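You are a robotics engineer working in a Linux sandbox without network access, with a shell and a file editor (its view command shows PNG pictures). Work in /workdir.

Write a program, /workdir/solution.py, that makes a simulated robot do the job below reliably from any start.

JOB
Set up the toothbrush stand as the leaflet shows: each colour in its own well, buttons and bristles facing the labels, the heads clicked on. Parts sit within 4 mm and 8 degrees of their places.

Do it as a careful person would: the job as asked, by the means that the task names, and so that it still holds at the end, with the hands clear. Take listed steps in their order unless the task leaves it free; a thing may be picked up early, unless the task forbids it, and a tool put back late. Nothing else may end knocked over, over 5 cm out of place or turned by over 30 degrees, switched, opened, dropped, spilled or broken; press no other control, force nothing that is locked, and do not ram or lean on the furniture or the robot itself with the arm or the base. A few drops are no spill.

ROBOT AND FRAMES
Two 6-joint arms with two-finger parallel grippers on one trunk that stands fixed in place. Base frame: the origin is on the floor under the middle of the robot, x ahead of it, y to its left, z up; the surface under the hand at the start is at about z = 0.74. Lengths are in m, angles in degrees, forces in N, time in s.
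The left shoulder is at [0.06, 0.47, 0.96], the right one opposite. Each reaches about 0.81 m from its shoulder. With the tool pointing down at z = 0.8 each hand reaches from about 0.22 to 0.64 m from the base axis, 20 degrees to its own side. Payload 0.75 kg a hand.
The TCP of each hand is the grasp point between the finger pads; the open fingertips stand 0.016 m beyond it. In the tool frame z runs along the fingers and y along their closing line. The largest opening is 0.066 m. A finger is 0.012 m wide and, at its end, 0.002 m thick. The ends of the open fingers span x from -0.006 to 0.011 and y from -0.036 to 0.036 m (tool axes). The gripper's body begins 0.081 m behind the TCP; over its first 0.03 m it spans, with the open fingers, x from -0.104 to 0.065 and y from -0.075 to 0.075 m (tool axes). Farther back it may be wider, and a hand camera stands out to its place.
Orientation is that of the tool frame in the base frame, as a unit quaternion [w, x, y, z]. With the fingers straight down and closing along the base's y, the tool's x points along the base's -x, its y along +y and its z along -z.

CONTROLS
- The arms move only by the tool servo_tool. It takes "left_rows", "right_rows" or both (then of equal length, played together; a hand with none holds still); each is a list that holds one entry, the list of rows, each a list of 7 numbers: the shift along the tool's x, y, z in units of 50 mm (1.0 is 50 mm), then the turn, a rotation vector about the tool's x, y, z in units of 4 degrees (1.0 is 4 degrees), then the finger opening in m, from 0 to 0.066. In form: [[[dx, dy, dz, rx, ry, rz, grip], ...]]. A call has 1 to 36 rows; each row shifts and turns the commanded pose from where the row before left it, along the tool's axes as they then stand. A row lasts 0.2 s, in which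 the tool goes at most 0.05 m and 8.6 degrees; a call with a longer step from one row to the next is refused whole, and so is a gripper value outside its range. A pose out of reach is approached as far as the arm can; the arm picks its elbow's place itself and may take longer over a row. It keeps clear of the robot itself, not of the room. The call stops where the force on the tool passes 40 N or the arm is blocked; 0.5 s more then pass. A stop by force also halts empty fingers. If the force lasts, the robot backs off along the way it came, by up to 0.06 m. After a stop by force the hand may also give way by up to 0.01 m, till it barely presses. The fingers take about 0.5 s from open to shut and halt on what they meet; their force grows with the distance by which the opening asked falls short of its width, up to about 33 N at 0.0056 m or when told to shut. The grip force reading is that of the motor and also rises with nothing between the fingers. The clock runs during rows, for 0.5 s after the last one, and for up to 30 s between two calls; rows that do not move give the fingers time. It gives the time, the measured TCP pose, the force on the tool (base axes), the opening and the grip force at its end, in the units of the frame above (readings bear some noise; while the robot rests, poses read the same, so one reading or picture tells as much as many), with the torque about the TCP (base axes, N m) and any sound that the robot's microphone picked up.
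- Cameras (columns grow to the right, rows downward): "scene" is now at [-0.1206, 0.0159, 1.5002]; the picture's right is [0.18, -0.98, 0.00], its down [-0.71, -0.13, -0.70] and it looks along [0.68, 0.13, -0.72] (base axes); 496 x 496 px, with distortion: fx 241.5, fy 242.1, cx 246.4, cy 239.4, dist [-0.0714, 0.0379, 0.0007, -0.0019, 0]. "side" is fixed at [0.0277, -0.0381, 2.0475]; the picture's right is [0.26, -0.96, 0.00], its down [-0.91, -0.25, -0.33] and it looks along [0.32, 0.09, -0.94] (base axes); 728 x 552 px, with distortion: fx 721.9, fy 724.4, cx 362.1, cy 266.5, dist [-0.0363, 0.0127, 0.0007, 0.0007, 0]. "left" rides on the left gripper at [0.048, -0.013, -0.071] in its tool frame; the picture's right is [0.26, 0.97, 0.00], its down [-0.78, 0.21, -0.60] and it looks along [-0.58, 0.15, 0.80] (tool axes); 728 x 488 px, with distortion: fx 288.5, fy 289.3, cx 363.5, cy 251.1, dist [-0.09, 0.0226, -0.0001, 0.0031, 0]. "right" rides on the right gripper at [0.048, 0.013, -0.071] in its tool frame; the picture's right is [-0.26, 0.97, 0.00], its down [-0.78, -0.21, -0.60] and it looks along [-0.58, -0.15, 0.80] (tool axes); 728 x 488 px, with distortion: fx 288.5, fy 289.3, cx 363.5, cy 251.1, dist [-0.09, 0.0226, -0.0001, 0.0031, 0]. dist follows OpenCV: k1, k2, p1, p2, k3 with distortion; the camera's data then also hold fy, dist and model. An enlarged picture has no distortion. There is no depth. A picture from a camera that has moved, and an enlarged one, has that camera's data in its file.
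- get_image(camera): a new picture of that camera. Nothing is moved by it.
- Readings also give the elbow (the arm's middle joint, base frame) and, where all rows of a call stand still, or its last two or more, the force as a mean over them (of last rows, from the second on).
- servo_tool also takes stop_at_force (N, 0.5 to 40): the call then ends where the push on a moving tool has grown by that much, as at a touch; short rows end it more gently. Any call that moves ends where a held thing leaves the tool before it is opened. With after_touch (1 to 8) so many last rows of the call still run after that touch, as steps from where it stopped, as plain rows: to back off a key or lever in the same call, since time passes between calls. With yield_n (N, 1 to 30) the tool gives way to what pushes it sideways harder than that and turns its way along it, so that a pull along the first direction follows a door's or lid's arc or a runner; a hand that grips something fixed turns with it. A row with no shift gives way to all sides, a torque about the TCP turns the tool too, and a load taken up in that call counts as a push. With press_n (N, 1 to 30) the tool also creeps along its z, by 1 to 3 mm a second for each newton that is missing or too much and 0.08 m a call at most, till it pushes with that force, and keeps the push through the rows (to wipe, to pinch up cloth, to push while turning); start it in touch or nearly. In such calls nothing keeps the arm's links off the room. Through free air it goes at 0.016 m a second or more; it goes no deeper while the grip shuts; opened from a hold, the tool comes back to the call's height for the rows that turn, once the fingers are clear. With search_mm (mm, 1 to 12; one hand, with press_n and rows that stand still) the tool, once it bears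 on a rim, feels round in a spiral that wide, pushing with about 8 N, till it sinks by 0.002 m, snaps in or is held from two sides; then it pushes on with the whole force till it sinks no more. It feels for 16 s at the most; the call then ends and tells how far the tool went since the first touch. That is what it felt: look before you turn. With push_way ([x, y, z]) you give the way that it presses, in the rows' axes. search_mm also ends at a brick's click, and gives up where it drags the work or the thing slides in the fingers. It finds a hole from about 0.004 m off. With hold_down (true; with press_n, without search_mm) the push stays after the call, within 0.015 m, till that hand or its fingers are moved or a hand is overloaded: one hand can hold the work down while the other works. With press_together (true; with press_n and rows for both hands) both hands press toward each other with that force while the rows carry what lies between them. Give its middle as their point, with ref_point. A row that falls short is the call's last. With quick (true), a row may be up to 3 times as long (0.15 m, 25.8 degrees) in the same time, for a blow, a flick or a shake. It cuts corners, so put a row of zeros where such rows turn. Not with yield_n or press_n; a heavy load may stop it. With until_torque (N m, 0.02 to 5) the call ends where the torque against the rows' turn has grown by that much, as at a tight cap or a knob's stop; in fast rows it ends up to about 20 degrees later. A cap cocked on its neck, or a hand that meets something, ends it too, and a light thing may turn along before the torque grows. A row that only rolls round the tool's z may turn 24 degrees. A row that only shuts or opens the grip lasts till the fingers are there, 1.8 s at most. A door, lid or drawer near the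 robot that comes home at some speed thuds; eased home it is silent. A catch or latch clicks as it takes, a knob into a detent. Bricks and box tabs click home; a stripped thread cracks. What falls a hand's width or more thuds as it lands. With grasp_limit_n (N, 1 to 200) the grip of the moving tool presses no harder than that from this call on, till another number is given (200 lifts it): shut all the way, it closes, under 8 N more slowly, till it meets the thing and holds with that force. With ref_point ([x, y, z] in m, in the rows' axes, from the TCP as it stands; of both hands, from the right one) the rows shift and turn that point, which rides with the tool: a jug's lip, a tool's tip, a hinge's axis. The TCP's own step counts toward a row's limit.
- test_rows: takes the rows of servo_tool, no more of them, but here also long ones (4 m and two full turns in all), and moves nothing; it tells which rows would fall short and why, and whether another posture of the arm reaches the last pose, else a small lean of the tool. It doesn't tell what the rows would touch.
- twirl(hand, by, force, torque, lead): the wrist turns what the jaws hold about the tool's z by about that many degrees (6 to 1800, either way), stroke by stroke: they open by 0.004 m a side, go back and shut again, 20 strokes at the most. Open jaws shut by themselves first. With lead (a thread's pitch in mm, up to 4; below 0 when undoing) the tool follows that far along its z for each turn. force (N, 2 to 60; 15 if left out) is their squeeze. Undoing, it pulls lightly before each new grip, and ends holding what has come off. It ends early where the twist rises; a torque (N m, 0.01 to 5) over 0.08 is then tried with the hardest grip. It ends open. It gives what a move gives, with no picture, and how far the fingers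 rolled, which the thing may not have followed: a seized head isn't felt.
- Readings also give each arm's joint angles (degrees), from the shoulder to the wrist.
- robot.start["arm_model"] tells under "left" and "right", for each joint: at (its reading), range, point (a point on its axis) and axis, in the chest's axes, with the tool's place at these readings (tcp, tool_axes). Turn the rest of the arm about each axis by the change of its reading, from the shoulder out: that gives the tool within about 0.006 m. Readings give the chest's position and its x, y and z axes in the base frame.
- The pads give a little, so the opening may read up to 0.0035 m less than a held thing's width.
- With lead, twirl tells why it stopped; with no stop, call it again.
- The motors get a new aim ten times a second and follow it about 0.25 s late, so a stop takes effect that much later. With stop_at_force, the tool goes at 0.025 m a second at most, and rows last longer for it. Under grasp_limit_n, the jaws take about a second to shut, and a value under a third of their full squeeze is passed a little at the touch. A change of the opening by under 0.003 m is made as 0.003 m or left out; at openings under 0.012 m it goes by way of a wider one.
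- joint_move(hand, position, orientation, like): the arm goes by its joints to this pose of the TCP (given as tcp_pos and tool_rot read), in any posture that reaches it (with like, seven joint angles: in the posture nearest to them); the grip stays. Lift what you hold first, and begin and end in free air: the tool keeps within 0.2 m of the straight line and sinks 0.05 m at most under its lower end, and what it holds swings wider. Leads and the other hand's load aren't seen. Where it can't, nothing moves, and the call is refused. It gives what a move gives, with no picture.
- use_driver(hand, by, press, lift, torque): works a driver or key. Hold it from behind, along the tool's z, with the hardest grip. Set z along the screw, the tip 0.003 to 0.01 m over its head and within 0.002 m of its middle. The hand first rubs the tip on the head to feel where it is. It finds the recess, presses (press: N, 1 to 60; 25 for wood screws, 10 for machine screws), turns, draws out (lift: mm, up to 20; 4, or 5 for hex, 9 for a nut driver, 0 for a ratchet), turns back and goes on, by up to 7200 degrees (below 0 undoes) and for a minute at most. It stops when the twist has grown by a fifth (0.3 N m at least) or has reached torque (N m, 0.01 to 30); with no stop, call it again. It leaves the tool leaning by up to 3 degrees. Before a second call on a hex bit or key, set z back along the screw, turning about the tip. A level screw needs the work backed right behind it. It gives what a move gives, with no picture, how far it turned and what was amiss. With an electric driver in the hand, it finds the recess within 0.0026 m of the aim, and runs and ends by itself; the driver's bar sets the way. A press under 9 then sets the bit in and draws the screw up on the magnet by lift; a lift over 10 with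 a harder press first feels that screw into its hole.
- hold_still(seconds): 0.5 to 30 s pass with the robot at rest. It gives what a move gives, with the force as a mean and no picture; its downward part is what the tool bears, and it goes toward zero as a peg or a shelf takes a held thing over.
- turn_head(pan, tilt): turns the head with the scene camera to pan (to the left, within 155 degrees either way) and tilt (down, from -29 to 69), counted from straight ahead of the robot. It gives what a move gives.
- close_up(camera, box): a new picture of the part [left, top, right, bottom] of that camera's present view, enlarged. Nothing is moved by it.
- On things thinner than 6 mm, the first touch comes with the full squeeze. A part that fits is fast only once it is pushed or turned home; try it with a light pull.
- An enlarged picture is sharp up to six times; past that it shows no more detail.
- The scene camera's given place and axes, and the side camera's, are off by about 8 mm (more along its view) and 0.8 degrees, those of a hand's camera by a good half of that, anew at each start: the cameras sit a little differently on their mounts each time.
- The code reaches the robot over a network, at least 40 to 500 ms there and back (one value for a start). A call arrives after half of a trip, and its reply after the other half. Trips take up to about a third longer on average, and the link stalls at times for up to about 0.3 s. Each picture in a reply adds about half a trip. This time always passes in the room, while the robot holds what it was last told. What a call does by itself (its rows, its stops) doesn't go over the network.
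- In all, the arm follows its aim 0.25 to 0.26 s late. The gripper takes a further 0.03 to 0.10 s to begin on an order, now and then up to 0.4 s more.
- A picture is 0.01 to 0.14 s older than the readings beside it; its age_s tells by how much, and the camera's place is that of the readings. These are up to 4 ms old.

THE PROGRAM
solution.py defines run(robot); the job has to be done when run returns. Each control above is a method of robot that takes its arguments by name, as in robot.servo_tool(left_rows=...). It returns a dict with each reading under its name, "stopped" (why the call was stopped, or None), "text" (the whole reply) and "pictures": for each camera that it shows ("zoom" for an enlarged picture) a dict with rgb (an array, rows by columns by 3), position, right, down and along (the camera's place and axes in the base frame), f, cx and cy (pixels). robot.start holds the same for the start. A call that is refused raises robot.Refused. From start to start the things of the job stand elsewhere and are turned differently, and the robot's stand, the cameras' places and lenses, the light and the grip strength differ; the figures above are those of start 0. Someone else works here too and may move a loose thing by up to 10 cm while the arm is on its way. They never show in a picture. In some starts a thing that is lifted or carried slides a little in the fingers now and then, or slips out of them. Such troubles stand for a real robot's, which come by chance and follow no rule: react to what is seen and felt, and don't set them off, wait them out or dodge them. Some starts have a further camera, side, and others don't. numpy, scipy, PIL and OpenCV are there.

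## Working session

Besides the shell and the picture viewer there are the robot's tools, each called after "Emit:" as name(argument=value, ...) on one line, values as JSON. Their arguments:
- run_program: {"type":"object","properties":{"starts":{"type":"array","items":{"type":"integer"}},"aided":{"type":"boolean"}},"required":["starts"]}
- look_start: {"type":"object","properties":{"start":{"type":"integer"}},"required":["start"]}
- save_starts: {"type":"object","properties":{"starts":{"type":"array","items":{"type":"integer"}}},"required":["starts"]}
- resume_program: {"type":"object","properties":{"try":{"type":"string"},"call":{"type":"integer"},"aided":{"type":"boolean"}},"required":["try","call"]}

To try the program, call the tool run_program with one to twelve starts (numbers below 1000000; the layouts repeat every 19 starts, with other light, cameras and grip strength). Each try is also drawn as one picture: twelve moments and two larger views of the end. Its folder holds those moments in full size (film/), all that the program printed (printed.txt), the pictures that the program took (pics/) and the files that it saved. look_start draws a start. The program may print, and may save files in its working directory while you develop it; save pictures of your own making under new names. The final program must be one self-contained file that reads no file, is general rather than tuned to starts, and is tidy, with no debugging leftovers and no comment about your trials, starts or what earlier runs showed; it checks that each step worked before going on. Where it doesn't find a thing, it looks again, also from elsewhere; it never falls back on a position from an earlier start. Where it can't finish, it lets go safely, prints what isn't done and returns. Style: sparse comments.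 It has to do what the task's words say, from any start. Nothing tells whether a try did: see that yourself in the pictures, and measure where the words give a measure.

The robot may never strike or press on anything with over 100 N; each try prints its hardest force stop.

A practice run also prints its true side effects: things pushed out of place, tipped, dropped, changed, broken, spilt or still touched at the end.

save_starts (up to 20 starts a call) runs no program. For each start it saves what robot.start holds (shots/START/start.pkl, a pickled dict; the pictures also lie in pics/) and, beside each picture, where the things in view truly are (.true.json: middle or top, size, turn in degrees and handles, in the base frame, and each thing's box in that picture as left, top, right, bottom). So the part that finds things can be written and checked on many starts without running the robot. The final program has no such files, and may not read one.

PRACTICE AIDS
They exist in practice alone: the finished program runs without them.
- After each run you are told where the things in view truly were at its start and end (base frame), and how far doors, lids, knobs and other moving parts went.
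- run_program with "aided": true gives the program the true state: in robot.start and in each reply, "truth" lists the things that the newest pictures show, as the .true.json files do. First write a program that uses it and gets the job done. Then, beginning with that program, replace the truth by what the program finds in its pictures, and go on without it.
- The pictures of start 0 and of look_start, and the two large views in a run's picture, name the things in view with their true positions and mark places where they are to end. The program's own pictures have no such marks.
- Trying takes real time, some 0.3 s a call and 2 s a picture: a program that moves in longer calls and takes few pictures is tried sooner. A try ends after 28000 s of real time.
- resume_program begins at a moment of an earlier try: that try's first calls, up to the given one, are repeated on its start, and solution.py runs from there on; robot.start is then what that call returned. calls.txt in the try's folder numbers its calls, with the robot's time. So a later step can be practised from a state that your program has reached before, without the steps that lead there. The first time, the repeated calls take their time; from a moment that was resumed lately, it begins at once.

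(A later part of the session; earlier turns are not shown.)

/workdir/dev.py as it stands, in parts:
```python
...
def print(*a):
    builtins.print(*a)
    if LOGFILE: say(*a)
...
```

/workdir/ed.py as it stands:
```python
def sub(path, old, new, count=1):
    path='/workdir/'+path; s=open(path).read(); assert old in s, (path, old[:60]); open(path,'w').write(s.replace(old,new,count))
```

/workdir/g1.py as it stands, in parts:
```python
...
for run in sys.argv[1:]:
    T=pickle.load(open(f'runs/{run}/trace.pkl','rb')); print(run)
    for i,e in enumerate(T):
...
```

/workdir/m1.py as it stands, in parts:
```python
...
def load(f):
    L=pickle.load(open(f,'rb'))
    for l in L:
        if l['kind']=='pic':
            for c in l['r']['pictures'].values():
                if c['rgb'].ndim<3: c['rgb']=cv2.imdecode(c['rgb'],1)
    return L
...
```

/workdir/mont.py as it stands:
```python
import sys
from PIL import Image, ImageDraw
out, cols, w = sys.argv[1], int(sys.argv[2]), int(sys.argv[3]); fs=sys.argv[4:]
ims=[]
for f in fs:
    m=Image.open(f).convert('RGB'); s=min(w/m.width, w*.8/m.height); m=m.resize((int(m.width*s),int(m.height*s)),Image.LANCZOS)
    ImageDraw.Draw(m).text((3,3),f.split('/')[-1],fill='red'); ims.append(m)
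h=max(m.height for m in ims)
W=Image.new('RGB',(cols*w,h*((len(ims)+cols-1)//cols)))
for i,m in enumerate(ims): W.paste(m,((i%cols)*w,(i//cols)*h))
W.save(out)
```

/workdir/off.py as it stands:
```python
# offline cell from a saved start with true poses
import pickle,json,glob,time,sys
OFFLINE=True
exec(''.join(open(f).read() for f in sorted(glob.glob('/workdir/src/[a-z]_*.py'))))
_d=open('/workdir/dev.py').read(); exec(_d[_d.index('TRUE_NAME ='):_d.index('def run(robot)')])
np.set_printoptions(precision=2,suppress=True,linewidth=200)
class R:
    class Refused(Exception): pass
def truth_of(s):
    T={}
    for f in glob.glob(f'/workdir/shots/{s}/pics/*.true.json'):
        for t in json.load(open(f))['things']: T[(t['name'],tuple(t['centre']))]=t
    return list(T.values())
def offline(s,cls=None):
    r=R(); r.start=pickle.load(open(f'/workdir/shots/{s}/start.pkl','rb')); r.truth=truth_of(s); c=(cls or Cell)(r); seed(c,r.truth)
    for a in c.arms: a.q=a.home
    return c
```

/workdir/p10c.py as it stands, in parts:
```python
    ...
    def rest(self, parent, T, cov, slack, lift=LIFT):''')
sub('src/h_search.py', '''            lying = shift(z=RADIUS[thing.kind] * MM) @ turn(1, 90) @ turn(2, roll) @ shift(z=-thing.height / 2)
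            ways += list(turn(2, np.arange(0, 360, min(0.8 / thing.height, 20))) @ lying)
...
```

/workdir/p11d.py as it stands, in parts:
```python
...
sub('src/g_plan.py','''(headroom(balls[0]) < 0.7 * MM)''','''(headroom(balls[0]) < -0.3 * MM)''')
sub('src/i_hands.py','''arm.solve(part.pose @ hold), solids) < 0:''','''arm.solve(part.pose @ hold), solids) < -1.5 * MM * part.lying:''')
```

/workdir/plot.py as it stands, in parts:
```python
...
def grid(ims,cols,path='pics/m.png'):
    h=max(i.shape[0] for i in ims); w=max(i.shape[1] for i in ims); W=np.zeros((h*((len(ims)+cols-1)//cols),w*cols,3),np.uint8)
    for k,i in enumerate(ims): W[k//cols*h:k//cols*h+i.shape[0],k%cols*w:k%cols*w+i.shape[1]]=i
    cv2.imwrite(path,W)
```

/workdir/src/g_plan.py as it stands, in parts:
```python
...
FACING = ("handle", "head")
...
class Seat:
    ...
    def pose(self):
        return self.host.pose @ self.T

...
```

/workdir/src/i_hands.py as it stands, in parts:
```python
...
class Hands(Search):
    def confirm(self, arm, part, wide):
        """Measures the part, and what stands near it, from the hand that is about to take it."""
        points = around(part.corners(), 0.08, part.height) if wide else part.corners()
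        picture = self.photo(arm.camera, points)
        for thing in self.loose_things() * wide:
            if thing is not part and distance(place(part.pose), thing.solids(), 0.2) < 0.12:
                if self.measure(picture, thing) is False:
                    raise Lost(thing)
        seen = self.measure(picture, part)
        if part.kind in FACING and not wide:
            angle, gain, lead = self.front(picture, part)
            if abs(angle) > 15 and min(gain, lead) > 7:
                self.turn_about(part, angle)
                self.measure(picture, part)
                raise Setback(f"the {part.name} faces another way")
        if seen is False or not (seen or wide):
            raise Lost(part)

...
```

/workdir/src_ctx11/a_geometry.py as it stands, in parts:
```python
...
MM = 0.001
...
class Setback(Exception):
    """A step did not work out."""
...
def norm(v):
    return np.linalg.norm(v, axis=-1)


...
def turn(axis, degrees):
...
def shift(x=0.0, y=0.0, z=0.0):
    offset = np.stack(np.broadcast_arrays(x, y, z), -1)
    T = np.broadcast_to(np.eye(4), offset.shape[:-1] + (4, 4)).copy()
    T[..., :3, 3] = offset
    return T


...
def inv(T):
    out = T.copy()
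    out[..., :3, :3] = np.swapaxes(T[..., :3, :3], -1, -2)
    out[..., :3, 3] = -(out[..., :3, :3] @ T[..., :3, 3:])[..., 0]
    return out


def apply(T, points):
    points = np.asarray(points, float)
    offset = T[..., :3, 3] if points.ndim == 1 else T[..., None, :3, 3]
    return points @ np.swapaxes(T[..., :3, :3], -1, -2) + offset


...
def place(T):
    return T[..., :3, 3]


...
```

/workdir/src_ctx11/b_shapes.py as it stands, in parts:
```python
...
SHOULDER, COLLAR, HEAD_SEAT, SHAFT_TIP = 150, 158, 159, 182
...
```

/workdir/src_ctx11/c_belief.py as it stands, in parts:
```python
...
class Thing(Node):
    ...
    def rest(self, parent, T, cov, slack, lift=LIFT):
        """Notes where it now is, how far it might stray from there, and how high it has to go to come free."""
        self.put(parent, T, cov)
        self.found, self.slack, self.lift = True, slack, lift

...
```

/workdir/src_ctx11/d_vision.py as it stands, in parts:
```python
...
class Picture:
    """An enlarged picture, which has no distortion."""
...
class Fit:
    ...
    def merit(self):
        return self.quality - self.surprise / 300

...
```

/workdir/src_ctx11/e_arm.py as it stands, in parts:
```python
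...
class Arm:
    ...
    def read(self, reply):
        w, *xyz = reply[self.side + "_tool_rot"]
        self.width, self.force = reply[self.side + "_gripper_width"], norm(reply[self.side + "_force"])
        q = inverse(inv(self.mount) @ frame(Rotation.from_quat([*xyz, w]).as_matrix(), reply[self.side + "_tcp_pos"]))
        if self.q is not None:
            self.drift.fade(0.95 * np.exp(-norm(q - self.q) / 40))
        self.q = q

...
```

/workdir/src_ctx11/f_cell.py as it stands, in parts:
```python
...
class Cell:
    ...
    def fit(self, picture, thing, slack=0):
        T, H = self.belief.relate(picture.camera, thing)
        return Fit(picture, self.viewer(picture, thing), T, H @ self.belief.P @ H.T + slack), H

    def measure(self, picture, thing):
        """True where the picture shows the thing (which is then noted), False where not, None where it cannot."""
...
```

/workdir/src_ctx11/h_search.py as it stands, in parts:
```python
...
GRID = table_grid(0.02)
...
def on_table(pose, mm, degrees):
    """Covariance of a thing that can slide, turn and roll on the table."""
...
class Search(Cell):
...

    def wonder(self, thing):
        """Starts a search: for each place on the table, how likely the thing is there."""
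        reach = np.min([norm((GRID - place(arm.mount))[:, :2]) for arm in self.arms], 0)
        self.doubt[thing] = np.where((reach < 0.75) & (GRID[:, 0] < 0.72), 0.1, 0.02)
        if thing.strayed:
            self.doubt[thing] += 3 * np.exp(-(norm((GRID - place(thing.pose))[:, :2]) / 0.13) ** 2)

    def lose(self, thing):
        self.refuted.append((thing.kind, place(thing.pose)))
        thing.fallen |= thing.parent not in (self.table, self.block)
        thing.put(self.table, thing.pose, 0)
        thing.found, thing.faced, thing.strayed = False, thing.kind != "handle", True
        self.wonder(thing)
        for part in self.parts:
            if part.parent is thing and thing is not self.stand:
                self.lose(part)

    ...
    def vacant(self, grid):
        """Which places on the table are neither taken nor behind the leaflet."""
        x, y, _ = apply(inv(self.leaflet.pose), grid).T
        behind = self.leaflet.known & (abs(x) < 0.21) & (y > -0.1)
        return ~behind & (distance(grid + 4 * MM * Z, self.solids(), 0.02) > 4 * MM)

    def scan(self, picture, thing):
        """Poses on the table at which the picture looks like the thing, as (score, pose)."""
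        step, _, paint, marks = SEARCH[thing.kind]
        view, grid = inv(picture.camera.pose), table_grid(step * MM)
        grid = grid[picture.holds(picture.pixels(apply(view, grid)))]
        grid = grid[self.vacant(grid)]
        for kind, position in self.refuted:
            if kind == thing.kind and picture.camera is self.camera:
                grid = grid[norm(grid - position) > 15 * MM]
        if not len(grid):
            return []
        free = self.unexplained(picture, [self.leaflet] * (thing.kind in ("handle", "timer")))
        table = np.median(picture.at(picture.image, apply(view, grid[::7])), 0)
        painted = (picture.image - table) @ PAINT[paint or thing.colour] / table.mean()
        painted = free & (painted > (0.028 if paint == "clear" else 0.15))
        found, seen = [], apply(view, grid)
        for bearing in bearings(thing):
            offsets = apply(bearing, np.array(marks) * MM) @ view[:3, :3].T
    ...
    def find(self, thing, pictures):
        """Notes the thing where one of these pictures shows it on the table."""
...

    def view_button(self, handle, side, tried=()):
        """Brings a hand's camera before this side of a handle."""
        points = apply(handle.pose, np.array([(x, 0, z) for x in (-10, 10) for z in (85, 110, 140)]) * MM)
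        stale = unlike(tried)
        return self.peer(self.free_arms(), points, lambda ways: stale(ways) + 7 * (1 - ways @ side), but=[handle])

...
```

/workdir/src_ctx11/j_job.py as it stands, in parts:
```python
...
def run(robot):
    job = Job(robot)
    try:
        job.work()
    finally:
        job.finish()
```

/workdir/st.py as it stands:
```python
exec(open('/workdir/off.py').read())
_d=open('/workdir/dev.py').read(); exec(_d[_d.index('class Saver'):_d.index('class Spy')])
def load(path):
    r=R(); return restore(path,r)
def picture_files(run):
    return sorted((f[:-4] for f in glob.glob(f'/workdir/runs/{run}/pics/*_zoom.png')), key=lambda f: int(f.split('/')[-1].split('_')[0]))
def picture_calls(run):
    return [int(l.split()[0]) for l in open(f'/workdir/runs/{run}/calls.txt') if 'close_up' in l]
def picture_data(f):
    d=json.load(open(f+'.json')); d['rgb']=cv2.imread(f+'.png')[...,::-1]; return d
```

```bash
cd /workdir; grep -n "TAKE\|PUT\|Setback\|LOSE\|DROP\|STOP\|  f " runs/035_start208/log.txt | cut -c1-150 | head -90
```

```text
1:    f 0 scene leaflet: q1.00 n72 at [764.8 198.9 740. ] lean 0 2s
2:    f 1 scene stand: q0.99 n172 at [383.8  94.4 740. ] lean 0 true[ 4.8  8.4 -0.   0.6] 24s
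3:    f 1 scene block: q0.94 n64 at [ 401.6 -118.   740. ] lean 0 2s
4:    f 1 scene pink handle: q0.97 n154 at [364.1 319.2 740. ] lean 0 true[ 4.1  4.2 -0.  61. ] 0s
5:    f 1 scene blue handle: q0.89 n152 at [486.  345.9 740. ] lean 0 true[  3.    5.9  -0.  128. ] 0s
6:    f 1 scene green handle: q0.95 n154 at [495.8 197.6 740. ] lean 0 true[  2.8   5.6  -0.  101. ] 0s
7:    f 1 scene timer: q0.94 n114 at [ 545.8 -174.1  740. ] lean 0 true[ 4.8  6.9 -0.   0. ] 0s
14:    f 1 scene pink ring: q1.00 n39 at [501.2 478.9 740. ] lean 0 true[-0.8  5.9 -0.   0. ] 0s
15:    f 1 scene blue ring: q1.00 n38 at [476.7 288.4 740. ] lean 0 true[-0.3  5.4 -0.   0. ] 0s
16:    f 1 scene green ring: q1.00 n38 at [550.6 287.3 740. ] lean 0 true[ 0.6  6.3 -0.  -0. ] 0s
17:    f 1 scene hood: q0.89 n106 at [579.8 163.5 740. ] lean 0 true[-0.2  6.5 -0.  -0. ] 0s
18:    f 1 scene hood: q0.83 n106 at [509.1 115.7 740. ] lean 0 true[ 0.1  4.7 -0.  -0. ] 0s
19:    f 1 scene hood: q0.70 n104 at [281.2  59.9 740. ] lean 0 true[ 1.2  3.9 -0.   0. ] 0s
78:TAKE timer right tilt 25 cost 0.0 call 60 t 141   
82:  DROP timer high call 72
83:Setback: the timer is not where it was
84:  LOSE timer call 76 pic 23
85:    f 25 scene timer: q0.72 n104 at [ 512.8 -150.5  752. ] lean 90 true[ 20.8 -30.5  16.   -0. ] 4s
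86:TAKE timer right tilt 90 cost 0.1 call 82 t 180 RELAY LYING TURN
103:  PUT timer [0.4 3.5 0.1 0.6 0.1 0.2]   true[-47.9  -0.5  16.6   0. ] 
104:TAKE timer right tilt 50 cost 1.6 call 129 t 282  LYING 
124:  PUT timer [-0.2  0.2  0.4 -0.2 -0.1  0.1]   true[-5.8  0.5  0.4 -0. ] 
128:TAKE blue handle left tilt 15 cost 0.1 call 188 t 398   
135:  DROP blue handle way call 202
136:Setback: the blue handle is not where it was
137:  LOSE blue handle call 206 pic 48
138:  LOSE green handle call 210 pic 50
139:  LOSE hood call 211 pic 51
140:    f 52 scene blue handle: q0.93 n154 at [509.2 254.  754. ] lean 91 true[-36.8  85.   20.  -89.2] 4s
141:    f 52 scene green handle: missing 0s
142:    f 52 scene hood: q0.81 n106 at [520.9 103.2 740. ] lean 0 true[-5.1 -0.8 -0.  -0. ] 0s
143:    f 55 left green handle: missing 0s
144:    f 56 right green handle: missing 0s
145:    f 57 left green handle: missing 0s
146:    f 58 left green handle: missing 0s
147:    f 59 left green handle: missing 0s
148:    f 60 left green handle: missing 0s
149:    f 61 left green handle: missing 0s
150:    f 62 left green handle: missing 0s
151:TAKE blue handle left tilt 90 cost 0.1 call 253 t 545 RELAY LYING TURN
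159:Setback: the blue handle faces another way
160:    f 66 scene green handle: missing 0s
161:    f 69 left green handle: missing 0s
162:    f 70 left green handle: missing 0s
163:    f 71 right green handle: missing 0s
164:    f 72 right green handle: missing 0s
165:    f 73 left green handle: missing 0s
166:    f 74 left green handle: missing 0s
167:    f 75 left green handle: missing 0s
168:    f 76 right green handle: missing 0s
169:TAKE blue handle left tilt -105 cost 1.4 call 305 t 663 RELAY LYING TURN
177:Setback: no way for the left arm
178:    f 80 scene green handle: missing 0s
179:    f 83 right green handle: missing 0s
180:    f 84 right green handle: missing 0s
181:    f 85 right green handle: missing 0s
182:    f 86 right green handle: missing 0s
183:    f 87 right green handle: missing 0s
184:    f 88 right green handle: missing 0s
185:    f 89 right green handle: missing 0s
186:    f 90 scene green handle: missing 0s
201:  PUT blue handle [ -2.9  -3.7  -0.6  -0.3  -0.5 -30.1] askew 90.0  true[ -4.7 -90.6  17.6   2.3] 
202:    f 98 scene green handle: missing 0s
203:    f 101 left green handle: missing 0s
204:    f 102 left green handle: missing 0s
205:    f 103 left green handle: missing 0s
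206:    f 104 right green handle: missing 0s
207:    f 105 left green handle: missing 0s
208:    f 106 right green handle: missing 0s
209:    f 107 left green handle: missing 0s
210:    f 108 left green handle: missing 0s
211:TAKE blue handle left tilt 55 cost 7.4 call 428 t 917 RELAY LYING 
216:Setback: the blue handle is not where it was
217:  LOSE blue handle call 436 pic 110
218:    f 112 scene blue handle: q0.98 n150 at [282.7 293.5 753.9] lean 90 true[ -9.3 -90.5  18.9 -89.3] 6s
219:    f 112 scene green handle: missing 0s
220:TAKE blue handle left tilt 50 cost 6.6 call 443 t 946 RELAY LYING 
239:  PUT blue handle [-0.1  3.   0.  -0.  -0.   0.1] askew -52.2  true[  -5.     0.8    0.  -148.9] 
245:TAKE blue handle left tilt 15 cost 0.1 call 507 t 1095   
293:  PUT blue handle [ 0.2 -0.2  0.2 -0.1 -0.   0.5] askew 0.4  true[-5.  -0.6  0.1 -0.2] 
297:TAKE pink handle left tilt 20 cost 0.0 call 584 t 1245   
330:  PUT pink handle [ 0.1  0.   0.3 -0.1 -0.1 -0. ] askew -0.0  true[-5.1 -0.6  0.3 -0.6] 
331:    f 149 scene green handle: q0.81 n134 at [461.2  36.9 753.9] lean 91 true[-22.8 -56.1  18.9  88.2] 5s
332:TAKE green handle left tilt 55 cost 11.8 call 651 t 1365 RELAY LYING 
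365:  STOP 721 stopped in row 6 (left hand): the force on the tool passed its limit at 40 N (the readings are from after the stop); the commanded pose
368:Setback: the left hand met something
374:  STOP 740 stopped (left hand): the force on the tool passed its limit at 40 N (the readings are from after the stop); the commanded pose is now t
376:Setback: the left hand met something
388:  STOP 772 stopped in row 6 (left hand): the force on the tool passed its limit at 40 N (the readings are from after the stop); the commanded pose
391:Setback: the left hand met something
```

```bash
cd /workdir && python3 - <<'E'
import pickle,numpy as np
np.set_printoptions(precision=0,suppress=True,linewidth=200)
T=pickle.load(open('runs/035_start208/trace.pkl','rb'))
k=0
for r in T:
    f=np.linalg.norm(r['force'])
    if f>33 and k<45: k+=1; print(r['n'],r['side'],r['by'][2:],np.array(r['force']),r['q'],r['part'])
E
```

```text
687 left ['f', 'insert', 'dev_insert'] [ 2.  4. 33.] [  9.  36.  89. -31. 102. 152.] green handle
700 left ['f', 'insert', 'dev_insert'] [-14.  -0.  30.] [  9.  38.  91. -31.  99. 155.] green handle
701 left ['f', 'insert', 'dev_insert'] [-13.   0.  31.] [  9.  38.  90. -31.  99. 155.] green handle
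707 left ['line', 'f', 'glide'] [-17.   1.  33.] [  9.  40.  89. -31.  98. 155.] green handle
708 left ['f', 'insert', 'dev_insert'] [-14.   1.  33.] [  9.  41.  89. -31.  98. 155.] green handle
709 left ['f', 'insert', 'dev_insert'] [-15.   2.  34.] [  9.  41.  89. -30.  97. 156.] green handle
710 left ['f', 'insert', 'dev_insert'] [-10.   2.  35.] [  9.  41.  89. -30.  97. 156.] green handle
711 left ['f', 'insert', 'dev_insert'] [ 5.  4. 36.] [  9.  41.  89. -30.  97. 156.] green handle
712 left ['f', 'insert', 'dev_insert'] [-4.  2. 35.] [  9.  41.  89. -30.  97. 155.] green handle
713 left ['f', 'insert', 'dev_insert'] [-5.  2. 36.] [  9.  41.  89. -30.  97. 155.] green handle
714 left ['f', 'insert', 'dev_insert'] [-4.  1. 34.] [  9.  41.  89. -30.  97. 155.] green handle
715 left ['f', 'insert', 'dev_insert'] [-4.  1. 35.] [  9.  41.  89. -30.  97. 155.] green handle
716 left ['f', 'insert', 'dev_insert'] [-13.  -1.  36.] [  9.  41.  89. -30.  97. 155.] green handle
730 left ['<genexpr>', 'travel', 'insert'] [-15.   4.  31.] [ -5.  43.  92. -29.  96. 157.] green handle
731 left ['travel', 'insert', 'dev_insert'] [-14.   4.  30.] [ -5.  43.  92. -30.  96. 157.] green handle
739 left ['f', 'insert', 'dev_insert'] [-14.   6.  37.] [ -5.  44.  93. -30.  93. 158.] green handle
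758 left ['line', 'f', 'glide'] [-11.  -0.  32.] [ -33.   49.   84.   34.   94. -154.] green handle
760 left ['f', 'insert', 'dev_insert'] [  8. -14.  29.] [ -33.   50.   84.   34.   94. -155.] green handle
761 left ['f', 'insert', 'dev_insert'] [ 3. -9. 32.] [ -33.   50.   84.   34.   93. -156.] green handle
762 left ['f', 'insert', 'dev_insert'] [ 3. -9. 32.] [ -33.   50.   84.   34.   93. -156.] green handle
763 left ['f', 'insert', 'dev_insert'] [  8. -13.  31.] [ -33.   50.   84.   34.   93. -156.] green handle
764 left ['f', 'insert', 'dev_insert'] [  8. -11.  31.] [ -33.   50.   84.   34.   93. -156.] green handle
766 left ['f', 'insert', 'dev_insert'] [ 13. -12.  28.] [ -32.   50.   85.   34.   93. -155.] green handle
794 left ['travel', 'insert', 'dev_insert'] [-10.   7.  31.] [ -49.   42.  106.   37.   82. -160.] green handle
801 left ['line', 'f', 'glide'] [-4. 10. 37.] [ -49.   43.  106.   37.   82. -161.] green handle
820 left ['f', 'insert', 'dev_insert'] [-4. 11. 32.] [ -65.   44.  101.   36.   85. -159.] green handle
844 left ['f', 'insert', 'dev_insert'] [-11.  -0.  32.] [  6.  59.  69. -41.  95. 143.] green handle
846 left ['f', 'insert', 'dev_insert'] [-15.  -2.  32.] [  6.  59.  68. -41.  95. 143.] green handle
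847 left ['f', 'insert', 'dev_insert'] [-20.  -5.  31.] [  5.  59.  68. -41.  95. 143.] green handle
848 left ['f', 'insert', 'dev_insert'] [-19.  -4.  32.] [  6.  59.  68. -41.  95. 143.] green handle
849 left ['f', 'insert', 'dev_insert'] [-19.  -4.  33.] [  6.  59.  68. -41.  95. 143.] green handle
865 left ['f', 'insert', 'dev_insert'] [-15.  10.  29.] [ -29.   54.   70.   36.   89. -141.] green handle
866 left ['f', 'insert', 'dev_insert'] [-20.  12.  32.] [ -29.   54.   70.   36.   89. -141.] green handle
878 left ['travel', 'insert', 'dev_insert'] [-16.   8.  36.] [ -41.   32.  121.   39.   67. -156.] green handle
896 left ['<genexpr>', 'travel', 'insert'] [-11.   0.  37.] [ 34.  27. 134. -42.  60. 164.] green handle
913 left ['<genexpr>', 'travel', 'insert'] [-18.  -3.  33.] [ 26.  34. 116. -41.  67. 154.] green handle
914 left ['travel', 'insert', 'dev_insert'] [-12.  -1.  32.] [ 26.  34. 116. -41.  67. 154.] green handle
943 left ['f', 'insert', 'dev_insert'] [-24.  -2.  29.] [  8.  59.  59. -44.  83. 127.] green handle
944 left ['f', 'insert', 'dev_insert'] [-24.  -2.  29.] [  8.  59.  59. -44.  83. 127.] green handle
945 left ['f', 'insert', 'dev_insert'] [-13.   1.  32.] [  8.  59.  59. -44.  83. 128.] green handle
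971 left ['f', 'insert', 'dev_insert'] [-22.  10.  28.] [ -29.   61.   56.   47.   86. -124.] green handle
973 left ['f', 'insert', 'dev_insert'] [-22.  10.  30.] [ -29.   61.   56.   47.   86. -125.] green handle
995 left ['<genexpr>', 'travel', 'insert'] [-16.   5.  31.] [ -2.  34. 115. -50.  63. 149.] green handle
1086 left ['f', 'insert', 'dev_insert'] [-16.  16.  24.] [-40.  63.  53. -54.  33.  79.] green handle
```

```bash
cd /workdir && sed -n '331,376p' runs/035_start208/log.txt | cut -c1-150; python3 - <<'E'
import re,glob
fs=sorted(glob.glob('/workdir/runs/035_start208/pics/*_zoom.png'), key=lambda f:int(f.split('/')[-1].split('_')[0]))
print(len(fs)); print(fs[149:160])
import subprocess
subprocess.run(['python3','mont.py','/tmp/m.png','3','420']+[fs[i] for i in (141 and 52,149,152,153,154,155)])
E
```

```text
    f 149 scene green handle: q0.81 n134 at [461.2  36.9 753.9] lean 91 true[-22.8 -56.1  18.9  88.2] 5s
TAKE green handle left tilt 55 cost 11.8 call 651 t 1365 RELAY LYING 
    m 152 left stand: q0.97 s1 n79 d0.1 true[-4.9  0.5 -0.1  0.4]
    m 152 left hood: q0.80 s1 n89 LOOSE1 d0.2 true[-4.6 -0.7 -0.  -0. ]
    m 152 left green handle: q0.81 s3 n134 d0.1 true[-22.8 -56.1  18.9  88. ]
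    m 153 left green handle: q0.74 s2 n101 LOOSE1 d0.2 true[-22.8 -56.   19.1  88.1]
    front 153 green handle [-24.    3.3   3.3]
    width 0.0268
    m 154 left green handle: q0.84 s1 n94 LOOSE1 d3.4 true[  -4.1    2.3   31.6 -118.1]
    m 155 left green handle: UNSURE q0.76 s36 n91 d0.0 true[  -2.8   -2.4   30.7 -117.4]
    m 156 right green handle: q0.84 s19 n147 d4.1 true[  -6.9   -2.5   30.7 -117.3]
    m 155 left green handle: q0.78 s0 n93 LOOSE3 d7.2 true[  -4.6    4.2   31.3 -117.4]
       line [ 0.9  1.4 28.8  0.1 -0.1  0.7]
       creep [ 0.5  3.5 12.8  0.7 -0.   0.7]
       settle [-3.4  2.5  9.7  0.5  0.7  0.1]
       creep [-3.4  2.2  9.6  0.5  0.7  0.1]
    m 157 left green handle: q0.70 s3 n97 d3.9 true[  -4.8    2.    32.3 -117.9]
    m 158 right green handle: q0.83 s3 n134 LOOSE1 d0.8 true[  -5.4    1.6   32.3 -117.9]
    m 157 left green handle: q0.74 s0 n95 d0.2 true[  -5.3    1.7   32.3 -117.9]
       line [-1.3 -0.8 17.5 -0.1  0.2 -0.3]
       creep [ 0.9 -0.8 10.3 -0.1 -0.1 -0.1]
       settle [ 0.9 -1.   9.7 -0.1 -0.1 -0.1]
       creep [ 1.6 -1.5  7.8 -0.2 -0.4 -0.2]
       line [ 0.  -2.2 12.9 -0.1 -0.  -0.5]
    m 159 left green handle: q0.69 s15 n115 d2.6 true[  -3.1    0.8   33.7 -118.6]
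    m 160 right green handle: q0.83 s3 n133 LOOSE1 d0.3 true[  -2.8    0.6   33.7 -118.6]
    m 159 left green handle: q0.68 s5 n117 d0.0 true[  -2.9    0.6   33.7 -118.6]
       line [-0.3  4.4 20.3  1.2  0.1  0. ]
       creep [-2.   3.5 14.6  1.1  0.5 -0.3]
       settle [-0.7  2.9 13.   0.7  0.4 -0.1]
       creep [-1.1  3.  12.8  0.9  0.4 -0.1]
    m 161 left green handle: q0.80 s19 n123 LOOSE3 d2.2 true[  -1.8    1.4   33.  -119.1]
    m 162 right green handle: q0.82 s1 n137 LOOSE1 d0.1 true[  -1.7    1.4   33.  -119.1]
    m 161 left green handle: q0.84 s6 n122 d0.0 true[  -1.7    1.4   32.9 -119.1]
  STOP 721 stopped in row 6 (left hand): the force on the tool passed its limit at 40 N (the readings are from after the stop); the commanded pose is 
       line [-2.2  3.9 23.5  0.9  0.5  0. ]
       line [-5.2  4.  42.5  1.3  2.  -0.9]
Setback: the left hand met something
    m 164 left green handle: q0.80 s37 n121 LOOSE1 d3.2 true[  -2.1    1.7   32.7 -119.1]
    m 165 left green handle: q0.87 s19 n111 LOOSE1 d2.1 true[  -4.2    1.5   33.1 -118.1]
    m 166 right green handle: q0.73 s23 n142 LOOSE1 d1.6 true[  -5.8    1.4   32.8 -118.1]
    m 165 left green handle: q0.78 s9 n109 d0.0 true[  -5.7    1.5   32.8 -118.1]
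       line [ 0.2 -0.4 17.7  0.4 -0.4 -0.1]
  STOP 740 stopped (left hand): the force on the tool passed its limit at 40 N (the readings are from after the stop); the commanded pose is now the m
       line [-2.1  0.8 42.1  0.6  1.  -0.9]
Setback: the left hand met something
235
['/workdir/runs/035_start208/pics/718_zoom.png', '/workdir/runs/035_start208/pics/719_zoom.png', '/workdir/runs/035_start208/pics/720_zoom.png', '/workdir/runs/035_start208/pics/725_zoom.png', '/workdir/runs/035_start208/pics/729_zoom.png', '/workdir/runs/035_start208/pics/739_zoom.png', '/workdir/runs/035_start208/pics/745_zoom.png', '/workdir/runs/035_start208/pics/747_zoom.png', '/workdir/runs/035_start208/pics/759_zoom.png', '/workdir/runs/035_start208/pics/761_zoom.png', '/workdir/runs/035_start208/pics/775_zoom.png']
```

View /tmp/m.png

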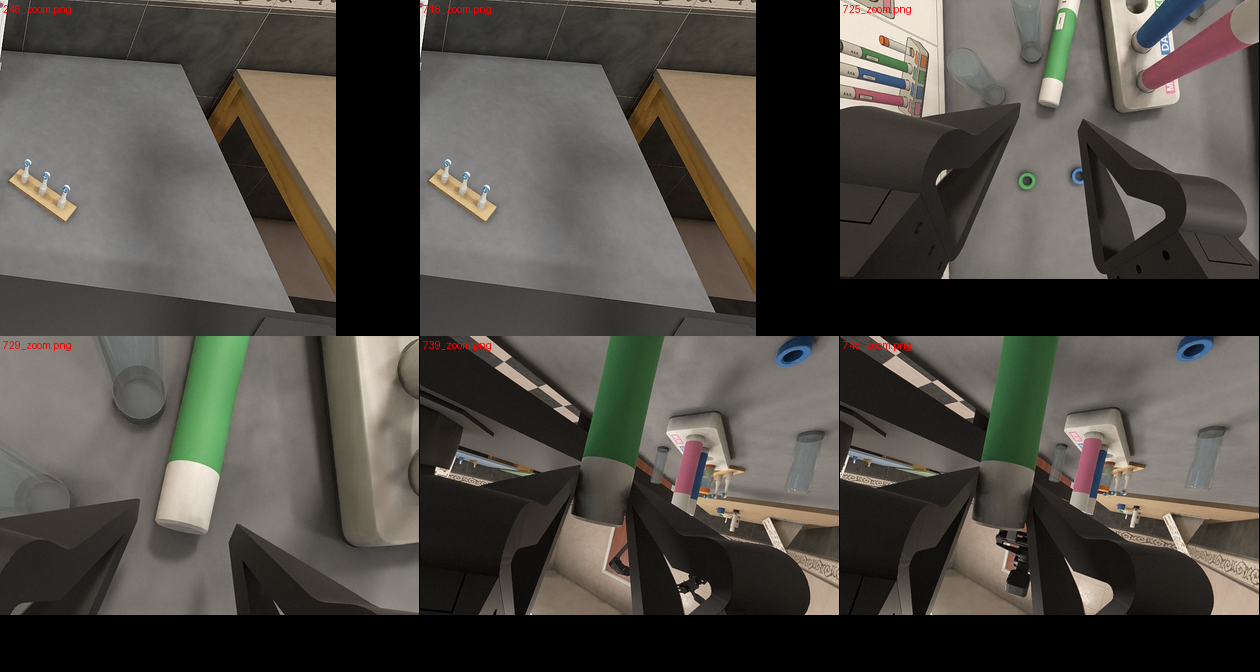

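```bash
cd /workdir && sed -n '/DROP head/,$p' runs/035_start214/log.txt | cut -c1-150 | head -50; grep -n "f .* head" runs/035_start214/log.txt | cut -c1-140 | sed -n '1,12p'
```

```text
  DROP head way call 1025
  TEXT 1027 ['heard: thud']
Setback: the head is not where it was
  LOSE head call 1029 pic 212
    front 217 head [114.    1.3   1.3]
    m 217 scene head: NO q0.12 s2 n95 d0.0 true[  14.    26.1    9.  -114.5]
    f 214 scene head: q0.84 n95 at [770.9 -37.2 747. ] lean 90 true[190.9 -24.1  -3.   13.5] 178s
TAKE head left tilt 40 cost 5.7 call 1036 t 2115 RELAY  
    m 218 left head: q0.90 s2 n103 d0.4 true[-7.3  0.8 -0.   3.1]
    front 218 head [12.  13.7  0.4]
    width 0.0122
    m 219 left head: q0.72 s0 n87 d0.3 true[-9.7  1.7 -0.2  2.5]
    m 220 left head: q0.78 s0 n87 d0.1 true[-9.3  1.6  0.2  1.7]
    m 221 right head: q0.89 s7 n61 LOOSE1 d0.3 true[-9.1  1.7  0.1  1.7]
    m 220 left head: q0.77 s0 n88 d0.0 true[-9.1  1.8  0.1  1.7]
       line [-0.1  0.  10.2 -0.   0.1 -0.2]
       creep [-0.8 -2.   3.1 -0.4  0.2  0.1]
       settle [ 0.2 -0.1  5.4 -0.3 -0.1  0. ]
       creep [ 0.  -0.3  2.  -0.1 -0.   0.2]
       line [-0.5 -0.2 -0.4  0.1 -0.   0.1]
    m 222 left head: q0.76 s0 n88 d0.0 true[-9.   1.1 -0.4  2.1]
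    m 223 left head: q0.90 s1 n103 LOOSE1 d0.4 true[-9.4  1.1 -0.   3. ]
    m 224 right head: q0.95 s6 n96 d0.1 true[-9.2  1.  -0.   2.9]
  PUT head [-0.7  0.  -0.  -0.  -0.   0.9] askew -85.6  true[-9.2  1.  -0.   2.9] 
TAKE head left tilt 30 cost 0.3 call 1080 t 2240   
    m 226 left head: q0.82 s4 n104 LOOSE1 d0.5 true[-8.8  1.   0.   2.8]
    m 227 left head: q0.81 s2 n105 d0.2 true[-8.9  0.9  0.   2.8]
    front 227 head [ 0.  13.3  0. ]
    width 0.0122
    m 228 left head: q0.80 s0 n86 LOOSE1 d0.4 true[-8.7  0.8  0.2  1.2]
    m 229 left pink handle: q0.81 s3 n67 LOOSE1 d0.1 true[-7.9  1.2  0.   1. ]
    m 229 left pink ring: q0.92 s2 n36 d0.1 true[-8.2  0.8  0.   0. ]
    m 229 left head: q0.84 s0 n86 d0.1 true[-8.3  1.   0.5  1. ]
    m 230 right pink handle: q0.91 s1 n34 d0.1 true[-7.9  1.2 -0.   1. ]
    m 230 right pink ring: q1.00 s4 n40 d0.1 true[-8.2  0.8  0.1  0. ]
    m 230 right head: q0.81 s6 n77 d0.3 true[-8.3  1.3  0.6  0.9]
    m 229 left head: q0.80 s1 n85 d0.1 true[-8.3  1.2  0.6  0.9]
       line [ 0.3  1.  34.6 -0.1 -0.1 -0.3]
       creep [-0.3  0.5 26.5  0.   0.2 -0. ]
       settle [-0.3  0.5 26.5  0.   0.2 -0. ]
       creep [ 0.3 -0.3 18.7 -0.2 -0.4  0. ]
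       line [ 0.   0.4 15.5 -0.2 -0.2 -0.1]
    m 231 left head: q0.79 s1 n85 d0.1 true[-8.8  1.1  0.1  0.4]
       push [ 1.   0.3 11.6  0.  -0.1 -0.2] 3 [ 5.2 -3.3  8.2] [0. 0. 0. 0. 0. 0.]
       push [ 2.3 -0.2  8.2  0.1 -0.4 -0.2] 6 [ 5.2 -2.8 11.1] [ 0.   0.  -0.1  0.  -0.1 -0.1]
       push [ 1.1 -0.5  6.7 -0.1 -0.1 -0. ] 9 [ 1.8  0.7 14.4] [-0.   0.2 -0.2  0.2 -0.3 -0.2]
       push [ 0.4 -0.1  5.8  0.3  0.   0.2] 12 [ 5.4 -1.8 17.6] [-0.1  0.3 -0.3  0.1 -0.4 -0.2]
       push [ 0.8 -0.3  4.6  0.1 -0.2  0.1] 15 [-9.4  6.1 14.7] [-0.1  0.3 -0.5  0.3 -0.3 -0.2]
  TEXT 1126 ['heard: snap']
       push [ 1.4 -0.4 -0.6 -0.1 -0.5  0. ] 18 [ 0.5  1.2 20.3] [-0.1  0.4 -0.5  0.3 -0.4 -0.2]
481:    f 214 scene head: q0.84 n95 at [770.9 -37.2 747. ] lean 90 true[190.9 -24.1  -3.   13.5] 178s
603:    f 257 scene head: q0.85 n95 at [771.2 -36.9 747. ] lean 90 true[208.5 -46.6   6.  -31.6] 185s
612:    f 263 scene head: q0.81 n95 at [770.6 -36.6 747. ] lean 90 true[207.9 -46.3   6.  -33.3] 181s
622:    f 269 scene head: q0.84 n95 at [770.6 -36.7 747. ] lean 90 true[207.9 -46.4   6.  -34.6] 179s
632:    f 275 scene head: q0.83 n95 at [825.1 -39.2 740. ] lean 0 true[ 262.4  -48.8   -1.  -133.6] 173s
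642:    f 281 scene head: q0.82 n95 at [770.8 -36.7 747. ] lean 90 true[208.  -46.4   6.  -32.5] 174s
652:    f 287 scene head: q0.83 n95 at [770.7 -36.7 747. ] lean 90 true[208.  -46.3   6.  -33.2] 165s
662:    f 293 scene head: q0.83 n95 at [771. -37. 747.] lean 90 true[208.3 -46.6   6.  -31.2] 166s
671:    f 299 scene head: q0.83 n95 at [771.1 -36.7 747. ] lean 90 true[208.4 -46.4   6.  -30.5] 165s
681:    f 305 scene head: q0.84 n95 at [771.  -36.7 747. ] lean 90 true[208.3 -46.4   6.  -31.1] 166s
690:    f 311 scene head: q0.83 n95 at [770.5 -36.8 747. ] lean 90 true[207.8 -46.4   6.  -34. ] 167s
700:    f 317 scene head: q0.83 n95 at [771.  -36.8 747. ] lean 90 true[208.3 -46.5   6.  -31.9] 169s
```

```bash
cd /workdir && cat > p11e.py <<'E'
from ed import sub
sub('src/h_search.py','''    def wonder(self, thing):
        """Starts a search: for each place on the table, how likely the thing is there."""
        reach = np.min([norm((GRID - place(arm.mount))[:, :2]) for arm in self.arms], 0)
        self.doubt[thing] = np.where((reach < 0.75) & (GRID[:, 0] < 0.72), 0.1, 0.02)
''','''    def reach(self, grid):
        return np.min([norm((grid - place(arm.mount))[:, :2]) for arm in self.arms], 0)

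    def wonder(self, thing):
        """Starts a search: for each place on the table, how likely the thing is there."""
        self.doubt[thing] = np.where((self.reach(GRID) < 0.75) & (GRID[:, 0] < 0.72), 0.1, 0.02)
''')
sub('src/h_search.py','''        self.refuted.append((thing.kind, place(thing.pose)))
        thing.fallen |= thing.parent not in (self.table, self.block)
''','''        self.refuted.append((thing.kind, apply(thing.pose, Z * thing.height / 2)))
        struck = any(part.fallen and not part.found for part in self.parts)
        thing.fallen |= struck or thing.parent not in (self.table, self.block)
''')
sub('src/h_search.py','''        grid = grid[self.vacant(grid)]
''','''        grid = grid[self.vacant(grid) & ((self.reach(grid) < 0.8) | (thing not in self.parts))]
''')
sub('src/h_search.py','''                grid = grid[norm(grid - position) > 15 * MM]
''','''                grid = grid[norm((grid - position)[:, :2]) > 15 * MM]
''')
sub('src/h_search.py','''    def view_button(self''','''    def reverse(self, picture, part):
        """Turns a lying part end for end, if the picture shows it better so."""
        start, middle = part.T, shift(*apply(part.T, Z * min(part.height, SHOULDER * MM) / 2))
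        ways, merits = (start, middle @ turn(2, 180) @ inv(middle) @ start), []
        for part.T in ways:
            merits.append(max(self.fit(picture, part, 0.1 * part.slack)[0].merit() for _ in range(3)))
        part.T, better = start, merits[1] > max(merits[0] + 0.05, 0.75)
        if better:
            part.rest(self.table, ways[1], on_table(ways[1], 3, 3), on_table(ways[1], 6, 12))
        return better

    def view_button(self''')
sub('src/i_hands.py','''        seen = self.measure(picture, part)
        if part.kind in FACING and not wide:
''','''        if part.lying and not wide and self.reverse(picture, part):
            self.measure(picture, part)
            raise Setback(f"the {part.name} lies the other way round")
        seen = self.measure(picture, part)
        if part.kind in FACING and not wide:
''')
E
python3 p11e.py; awk 'length>120' src/*.py; ls runs/035_start208/*.pkl | tr '\n' ' '; grep -n "def merit" -A6 src/d_vision.py; sed -n '/^class Picture/,/^class Fit/p' src/d_vision.py | head -30; ls runs/035_start208/pics | head -3; grep -c close_up runs/035_start208/calls.txt
```

```text
runs/035_start208/state0059.pkl runs/035_start208/state0076.pkl runs/035_start208/state0124.pkl runs/035_start208/state0176.pkl runs/035_start208/state0206.pkl runs/035_start208/state0261.pkl runs/035_start208/state0322.pkl runs/035_start208/state0390.pkl runs/035_start208/state0436.pkl runs/035_start208/state0494.pkl runs/035_start208/state0575.pkl runs/035_start208/state0645.pkl runs/035_start208/state0722.pkl runs/035_start208/state0741.pkl runs/035_start208/state0773.pkl runs/035_start208/state0788.pkl runs/035_start208/state0791.pkl runs/035_start208/state0803.pkl runs/035_start208/state0822.pkl runs/035_start208/state0825.pkl runs/035_start208/state0826.pkl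 runs/035_start208/state0851.pkl runs/035_start208/state0868.pkl runs/035_start208/state0886.pkl runs/035_start208/state0905.pkl runs/035_start208/state0922.pkl runs/035_start208/state0956.pkl runs/035_start208/state0977.pkl runs/035_start208/state0980.pkl runs/035_start208/state0989.pkl runs/035_start208/state1005.pkl runs/035_start208/trace.pkl 159:    def merit(self):
160-        return self.quality - self.surprise / 300
161-
162-    def tell(self, belief, H):
163-        """Passes the fit on to the filter, allowing for errors that all its edges share."""
164-        middle = self.rows[:, :3].mean(0)
165-        ray = apply(inv(self.T), np.zeros(3)) - middle
class Picture:
    """An enlarged picture, which has no distortion."""

    def __init__(self, camera, data):
        self.camera, self.f, self.centre = camera, data["f"], np.array([data["cx"], data["cy"]])
        self.image = cv2.GaussianBlur((data["rgb"] * camera.balance).astype(np.float32), (0, 0), 0.8)
        self.size = np.array(self.image.shape[1::-1])
        self.levels = {}

    def pixels(self, points):
        return points[..., :2] / np.maximum(points[..., 2:], 0.01) * self.f + self.centre

    def holds(self, uv):
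        return ((uv > 3) & (uv < self.size - 4)).all(-1)

    def at(self, image, points):
        at = np.clip(self.pixels(points).round().astype(int), 0, self.size - 1)
        return image[at[..., 1], at[..., 0]]

    def colours(self, uv):
        grid = uv.reshape(len(uv), -1, 2).astype(np.float32)
        found = cv2.remap(self.image, grid, None, cv2.INTER_LINEAR, borderMode=cv2.BORDER_REPLICATE)
        return found.reshape(uv.shape[:-1] + (3,))

    def normals(self, T, rows):
        """Pixels of an outline at pose T before the camera, its outward normals, and the pixels' derivatives."""
        p = apply(T, rows[:, :3])
        lens = np.zeros((len(p), 2, 3))
        lens[:, 0, 0] = lens[:, 1, 1] = 1
        lens[:, :, 2] = -p[:, :2] / p[:, 2:]
000_left.json
000_left.png
000_right.json
235
```

```bash
cd /workdir && cat > tc5.py <<'E'
exec(open('st.py').read())
run='035_start208'; c=load(f'runs/{run}/state0645.pkl'); fs=picture_files(run); calls=picture_calls(run)
T=pickle.load(open(f'runs/{run}/trace.pkl','rb'))
def pose_arms(n):
    for arm in c.arms:
        r=[r for r in T if r['side']==arm.side and r['n']<=n][-1]; arm.q=r['q']; arm.width=arm.opening=r['width']
h=c.handles[2]; h.fallen=True; pose_arms(calls[150])
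c.find(h,[Picture(c.camera,picture_data(fs[i])) for i in (149,150,151)]); print(h.found,h.pose.round(3))
arm=c.arms[0]
pose_arms(calls[152]); print(c.measure(Picture(arm.camera,picture_data(fs[152])),h))
pose_arms(calls[153]); p=Picture(arm.camera,picture_data(fs[153]))
for k in range(3):
    print(round(c.fit(p,h,.1*h.slack)[0].merit(),2), c.reverse(p,h), c.measure(p,h), place(h.pose), h.pose[:3,2])
E
python3 tc5.py
```

```text
True [[-0.   -0.95  0.31  0.46]
 [-0.01  0.31  0.95  0.04]
 [-1.    0.   -0.01  0.75]
 [ 0.    0.    0.    1.  ]]
True
0.72 True True [0.51 0.18 0.75] [-0.3  -0.95 -0.02]
0.99 False True [0.51 0.18 0.75] [-0.3  -0.95 -0.02]
0.99 False True [0.51 0.18 0.75] [-0.3  -0.95 -0.02]
```

```bash
cd /workdir && python3 - <<'E'
from ed import sub
sub('src/h_search.py','''        ways, merits = (start, middle @ turn(2, 180) @ inv(middle) @ start), []
        for part.T in ways:
            merits.append(max(self.fit(picture, part, 0.1 * part.slack)[0].merit() for _ in range(3)))
        part.T, better = start, merits[1] > max(merits[0] + 0.05, 0.75)
        if better:
            part.rest(self.table, ways[1], on_table(ways[1], 3, 3), on_table(ways[1], 6, 12))
        return better
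''','''        other, merits = middle @ turn(2, 180) @ inv(middle) @ start, []
        for T in (other, start):
            part.T = T
            merits.append(max(self.fit(picture, part, 0.1 * part.slack)[0].merit() for _ in range(3)))
        better = merits[0] > max(merits[1] + 0.05, 0.75)
        if better:
            part.rest(self.table, other, on_table(other, 3, 3), on_table(other, 6, 12))
        return better
''')
E
python3 tc5.py | tail -3; export OMP_NUM_THREADS=1 OPENBLAS_NUM_THREADS=1; (python3 dry.py 0 5 16 > da.txt & python3 dry.py 7 2 18 > db.txt; wait); cat da.txt db.txt | grep -v "not in truth" | cut -c1-400; cat src/a_geometry.py | head -60
```

```text
0.72 True True [0.51 0.18 0.75] [-0.3  -0.95 -0.02]
0.99 False True [0.51 0.18 0.75] [-0.3  -0.95 -0.02]
1.0 False True [0.51 0.18 0.75] [-0.3  -0.95 -0.02]
Done.
0 time r t25 c0|hand l t20 c0|hand l t20 c0|hand l t20 c0|ring l t15 c0|ring l t15 c0|ring l t15 c0|head l t30 c0|head r t45 c1|head r t35 c1|hood r t35 c0|hood l t40 c1|hood r t70 c5 {'calls': 477, 'pics': 121} gap 10.8 cpu 56
Done.
5 time l t25 c0|hood l t40 c5 via[ 0.28 -0.18]|hand l t15 c0|hand l t15 c0|hand l t15 c0|ring l t15 c0|ring l t15 c0|ring l t15 c0|head l t55 c3|head l t40 c6 via[0.32 0.1 ]|head l t30 c0|head r t40 c6 via[ 0.28 -0.06]|head l t25 c0|hood l t35 c0|hood l t50 c3|hood r t30 c5 via[ 0.44 -0.02]|hood l t30 c0 {'calls': 581, 'pics': 153} gap 10.3 cpu 74
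Done.
16 time l t25 c1|hand l t20 c5 via[0.28 0.1 ]|hand r t20 c0|hand l t35 c5|hand l t55 c4|ring l t15 c5 via[0.36 0.06]|ring r t15 c0|ring l t50 c5|ring l t40 c1|head r t40 c3|head r t35 c3|head r t40 c4|hood r t35 c0|hood r t50 c2|hood l t50 c1 {'calls': 527, 'pics': 134} gap 9.9 cpu 42
Done.
7 time l t30 c0|hand l t25 c0|hand l t20 c0|hand l t15 c0|ring l t15 c0|ring l t20 c0|ring l t30 c1|head l t40 c3|head r t35 c6 via[0.32 0.14]|head l t30 c0|head r t35 c6 via[0.36 0.14]|head l t40 c0|hood l t45 c1|hood l t35 c0|hood l t35 c0 {'calls': 525, 'pics': 135} gap 10.8 cpu 38
Done.
2 time r t20 c5 via[ 0.36 -0.06]|time l t25 c0|hand l t35 c1|hand l t20 c0|hand l t45 c2|ring l t20 c0|ring l t15 c0|ring l t10 c0|head r t25 c6 via[ 0.28 -0.14]|head l t30 c0|head r t30 c6 via[ 0.32 -0.1 ]|head l t30 c0|head r t30 c6 via[ 0.28 -0.14]|head l t35 c0|hood l t30 c0|hood l t30 c0|hood r t30 c5 via[ 0.36 -0.14]|hood l t35 c0 {'calls': 605, 'pics': 160} gap 10.7 cpu 63
Done.
18 time r t25 c0|hand l t15 c0|hand l t20 c0|hand l t15 c0|ring l t15 c0|ring l t15 c0|ring l t15 c0|head r t35 c2|head l t55 c4|head r t30 c1|hood l t30 c0|hood l t30 c0|hood l t25 c0 {'calls': 477, 'pics': 121} gap 10.8 cpu 57
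"""Sets up the toothbrush stand in the leaflet's order: timer, handles, rings, heads, hoods.

One Kalman filter holds the arms' joint offsets, the cameras' mounts and the pose of every thing.
It is fed by fitting the things' outlines to the edges in the pictures. Grips and paths are planned
against that model, and each step is checked by sight before the next one begins.
"""
import itertools
from collections import namedtuple
from contextlib import suppress

import cv2
import numpy as np
from scipy.sparse.csgraph import dijkstra
from scipy.spatial.transform import Rotation

MM = 0.001
TABLE = 0.74
X, Y, Z = np.eye(3)


class Setback(Exception):
    """A step did not work out."""


class Missing(Setback):
    """A search came to nothing."""


class Lost(Setback):
    """A thing is not where it was thought to be."""

    def __init__(self, thing):
        super().__init__(f"the {thing.name} is not where it was")
        self.thing = thing


# ---------------------------------------------------------------- geometry

def norm(v):
    return np.linalg.norm(v, axis=-1)


def unit(v):
    v = np.asarray(v, float)
    return v / np.maximum(norm(v), 1e-12)[..., None]


def wrap(degrees):
    return (degrees + 180) % 360 - 180


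def turn(axis, degrees):
    angle = np.radians(degrees)
    i, j = (axis + 1) % 3, (axis + 2) % 3
    T = np.zeros(np.shape(angle) + (4, 4))
    T[..., axis, axis] = T[..., 3, 3] = 1
    T[..., i, i] = T[..., j, j] = np.cos(angle)
    T[..., j, i], T[..., i, j] = np.sin(angle), -np.sin(angle)
    return T
```

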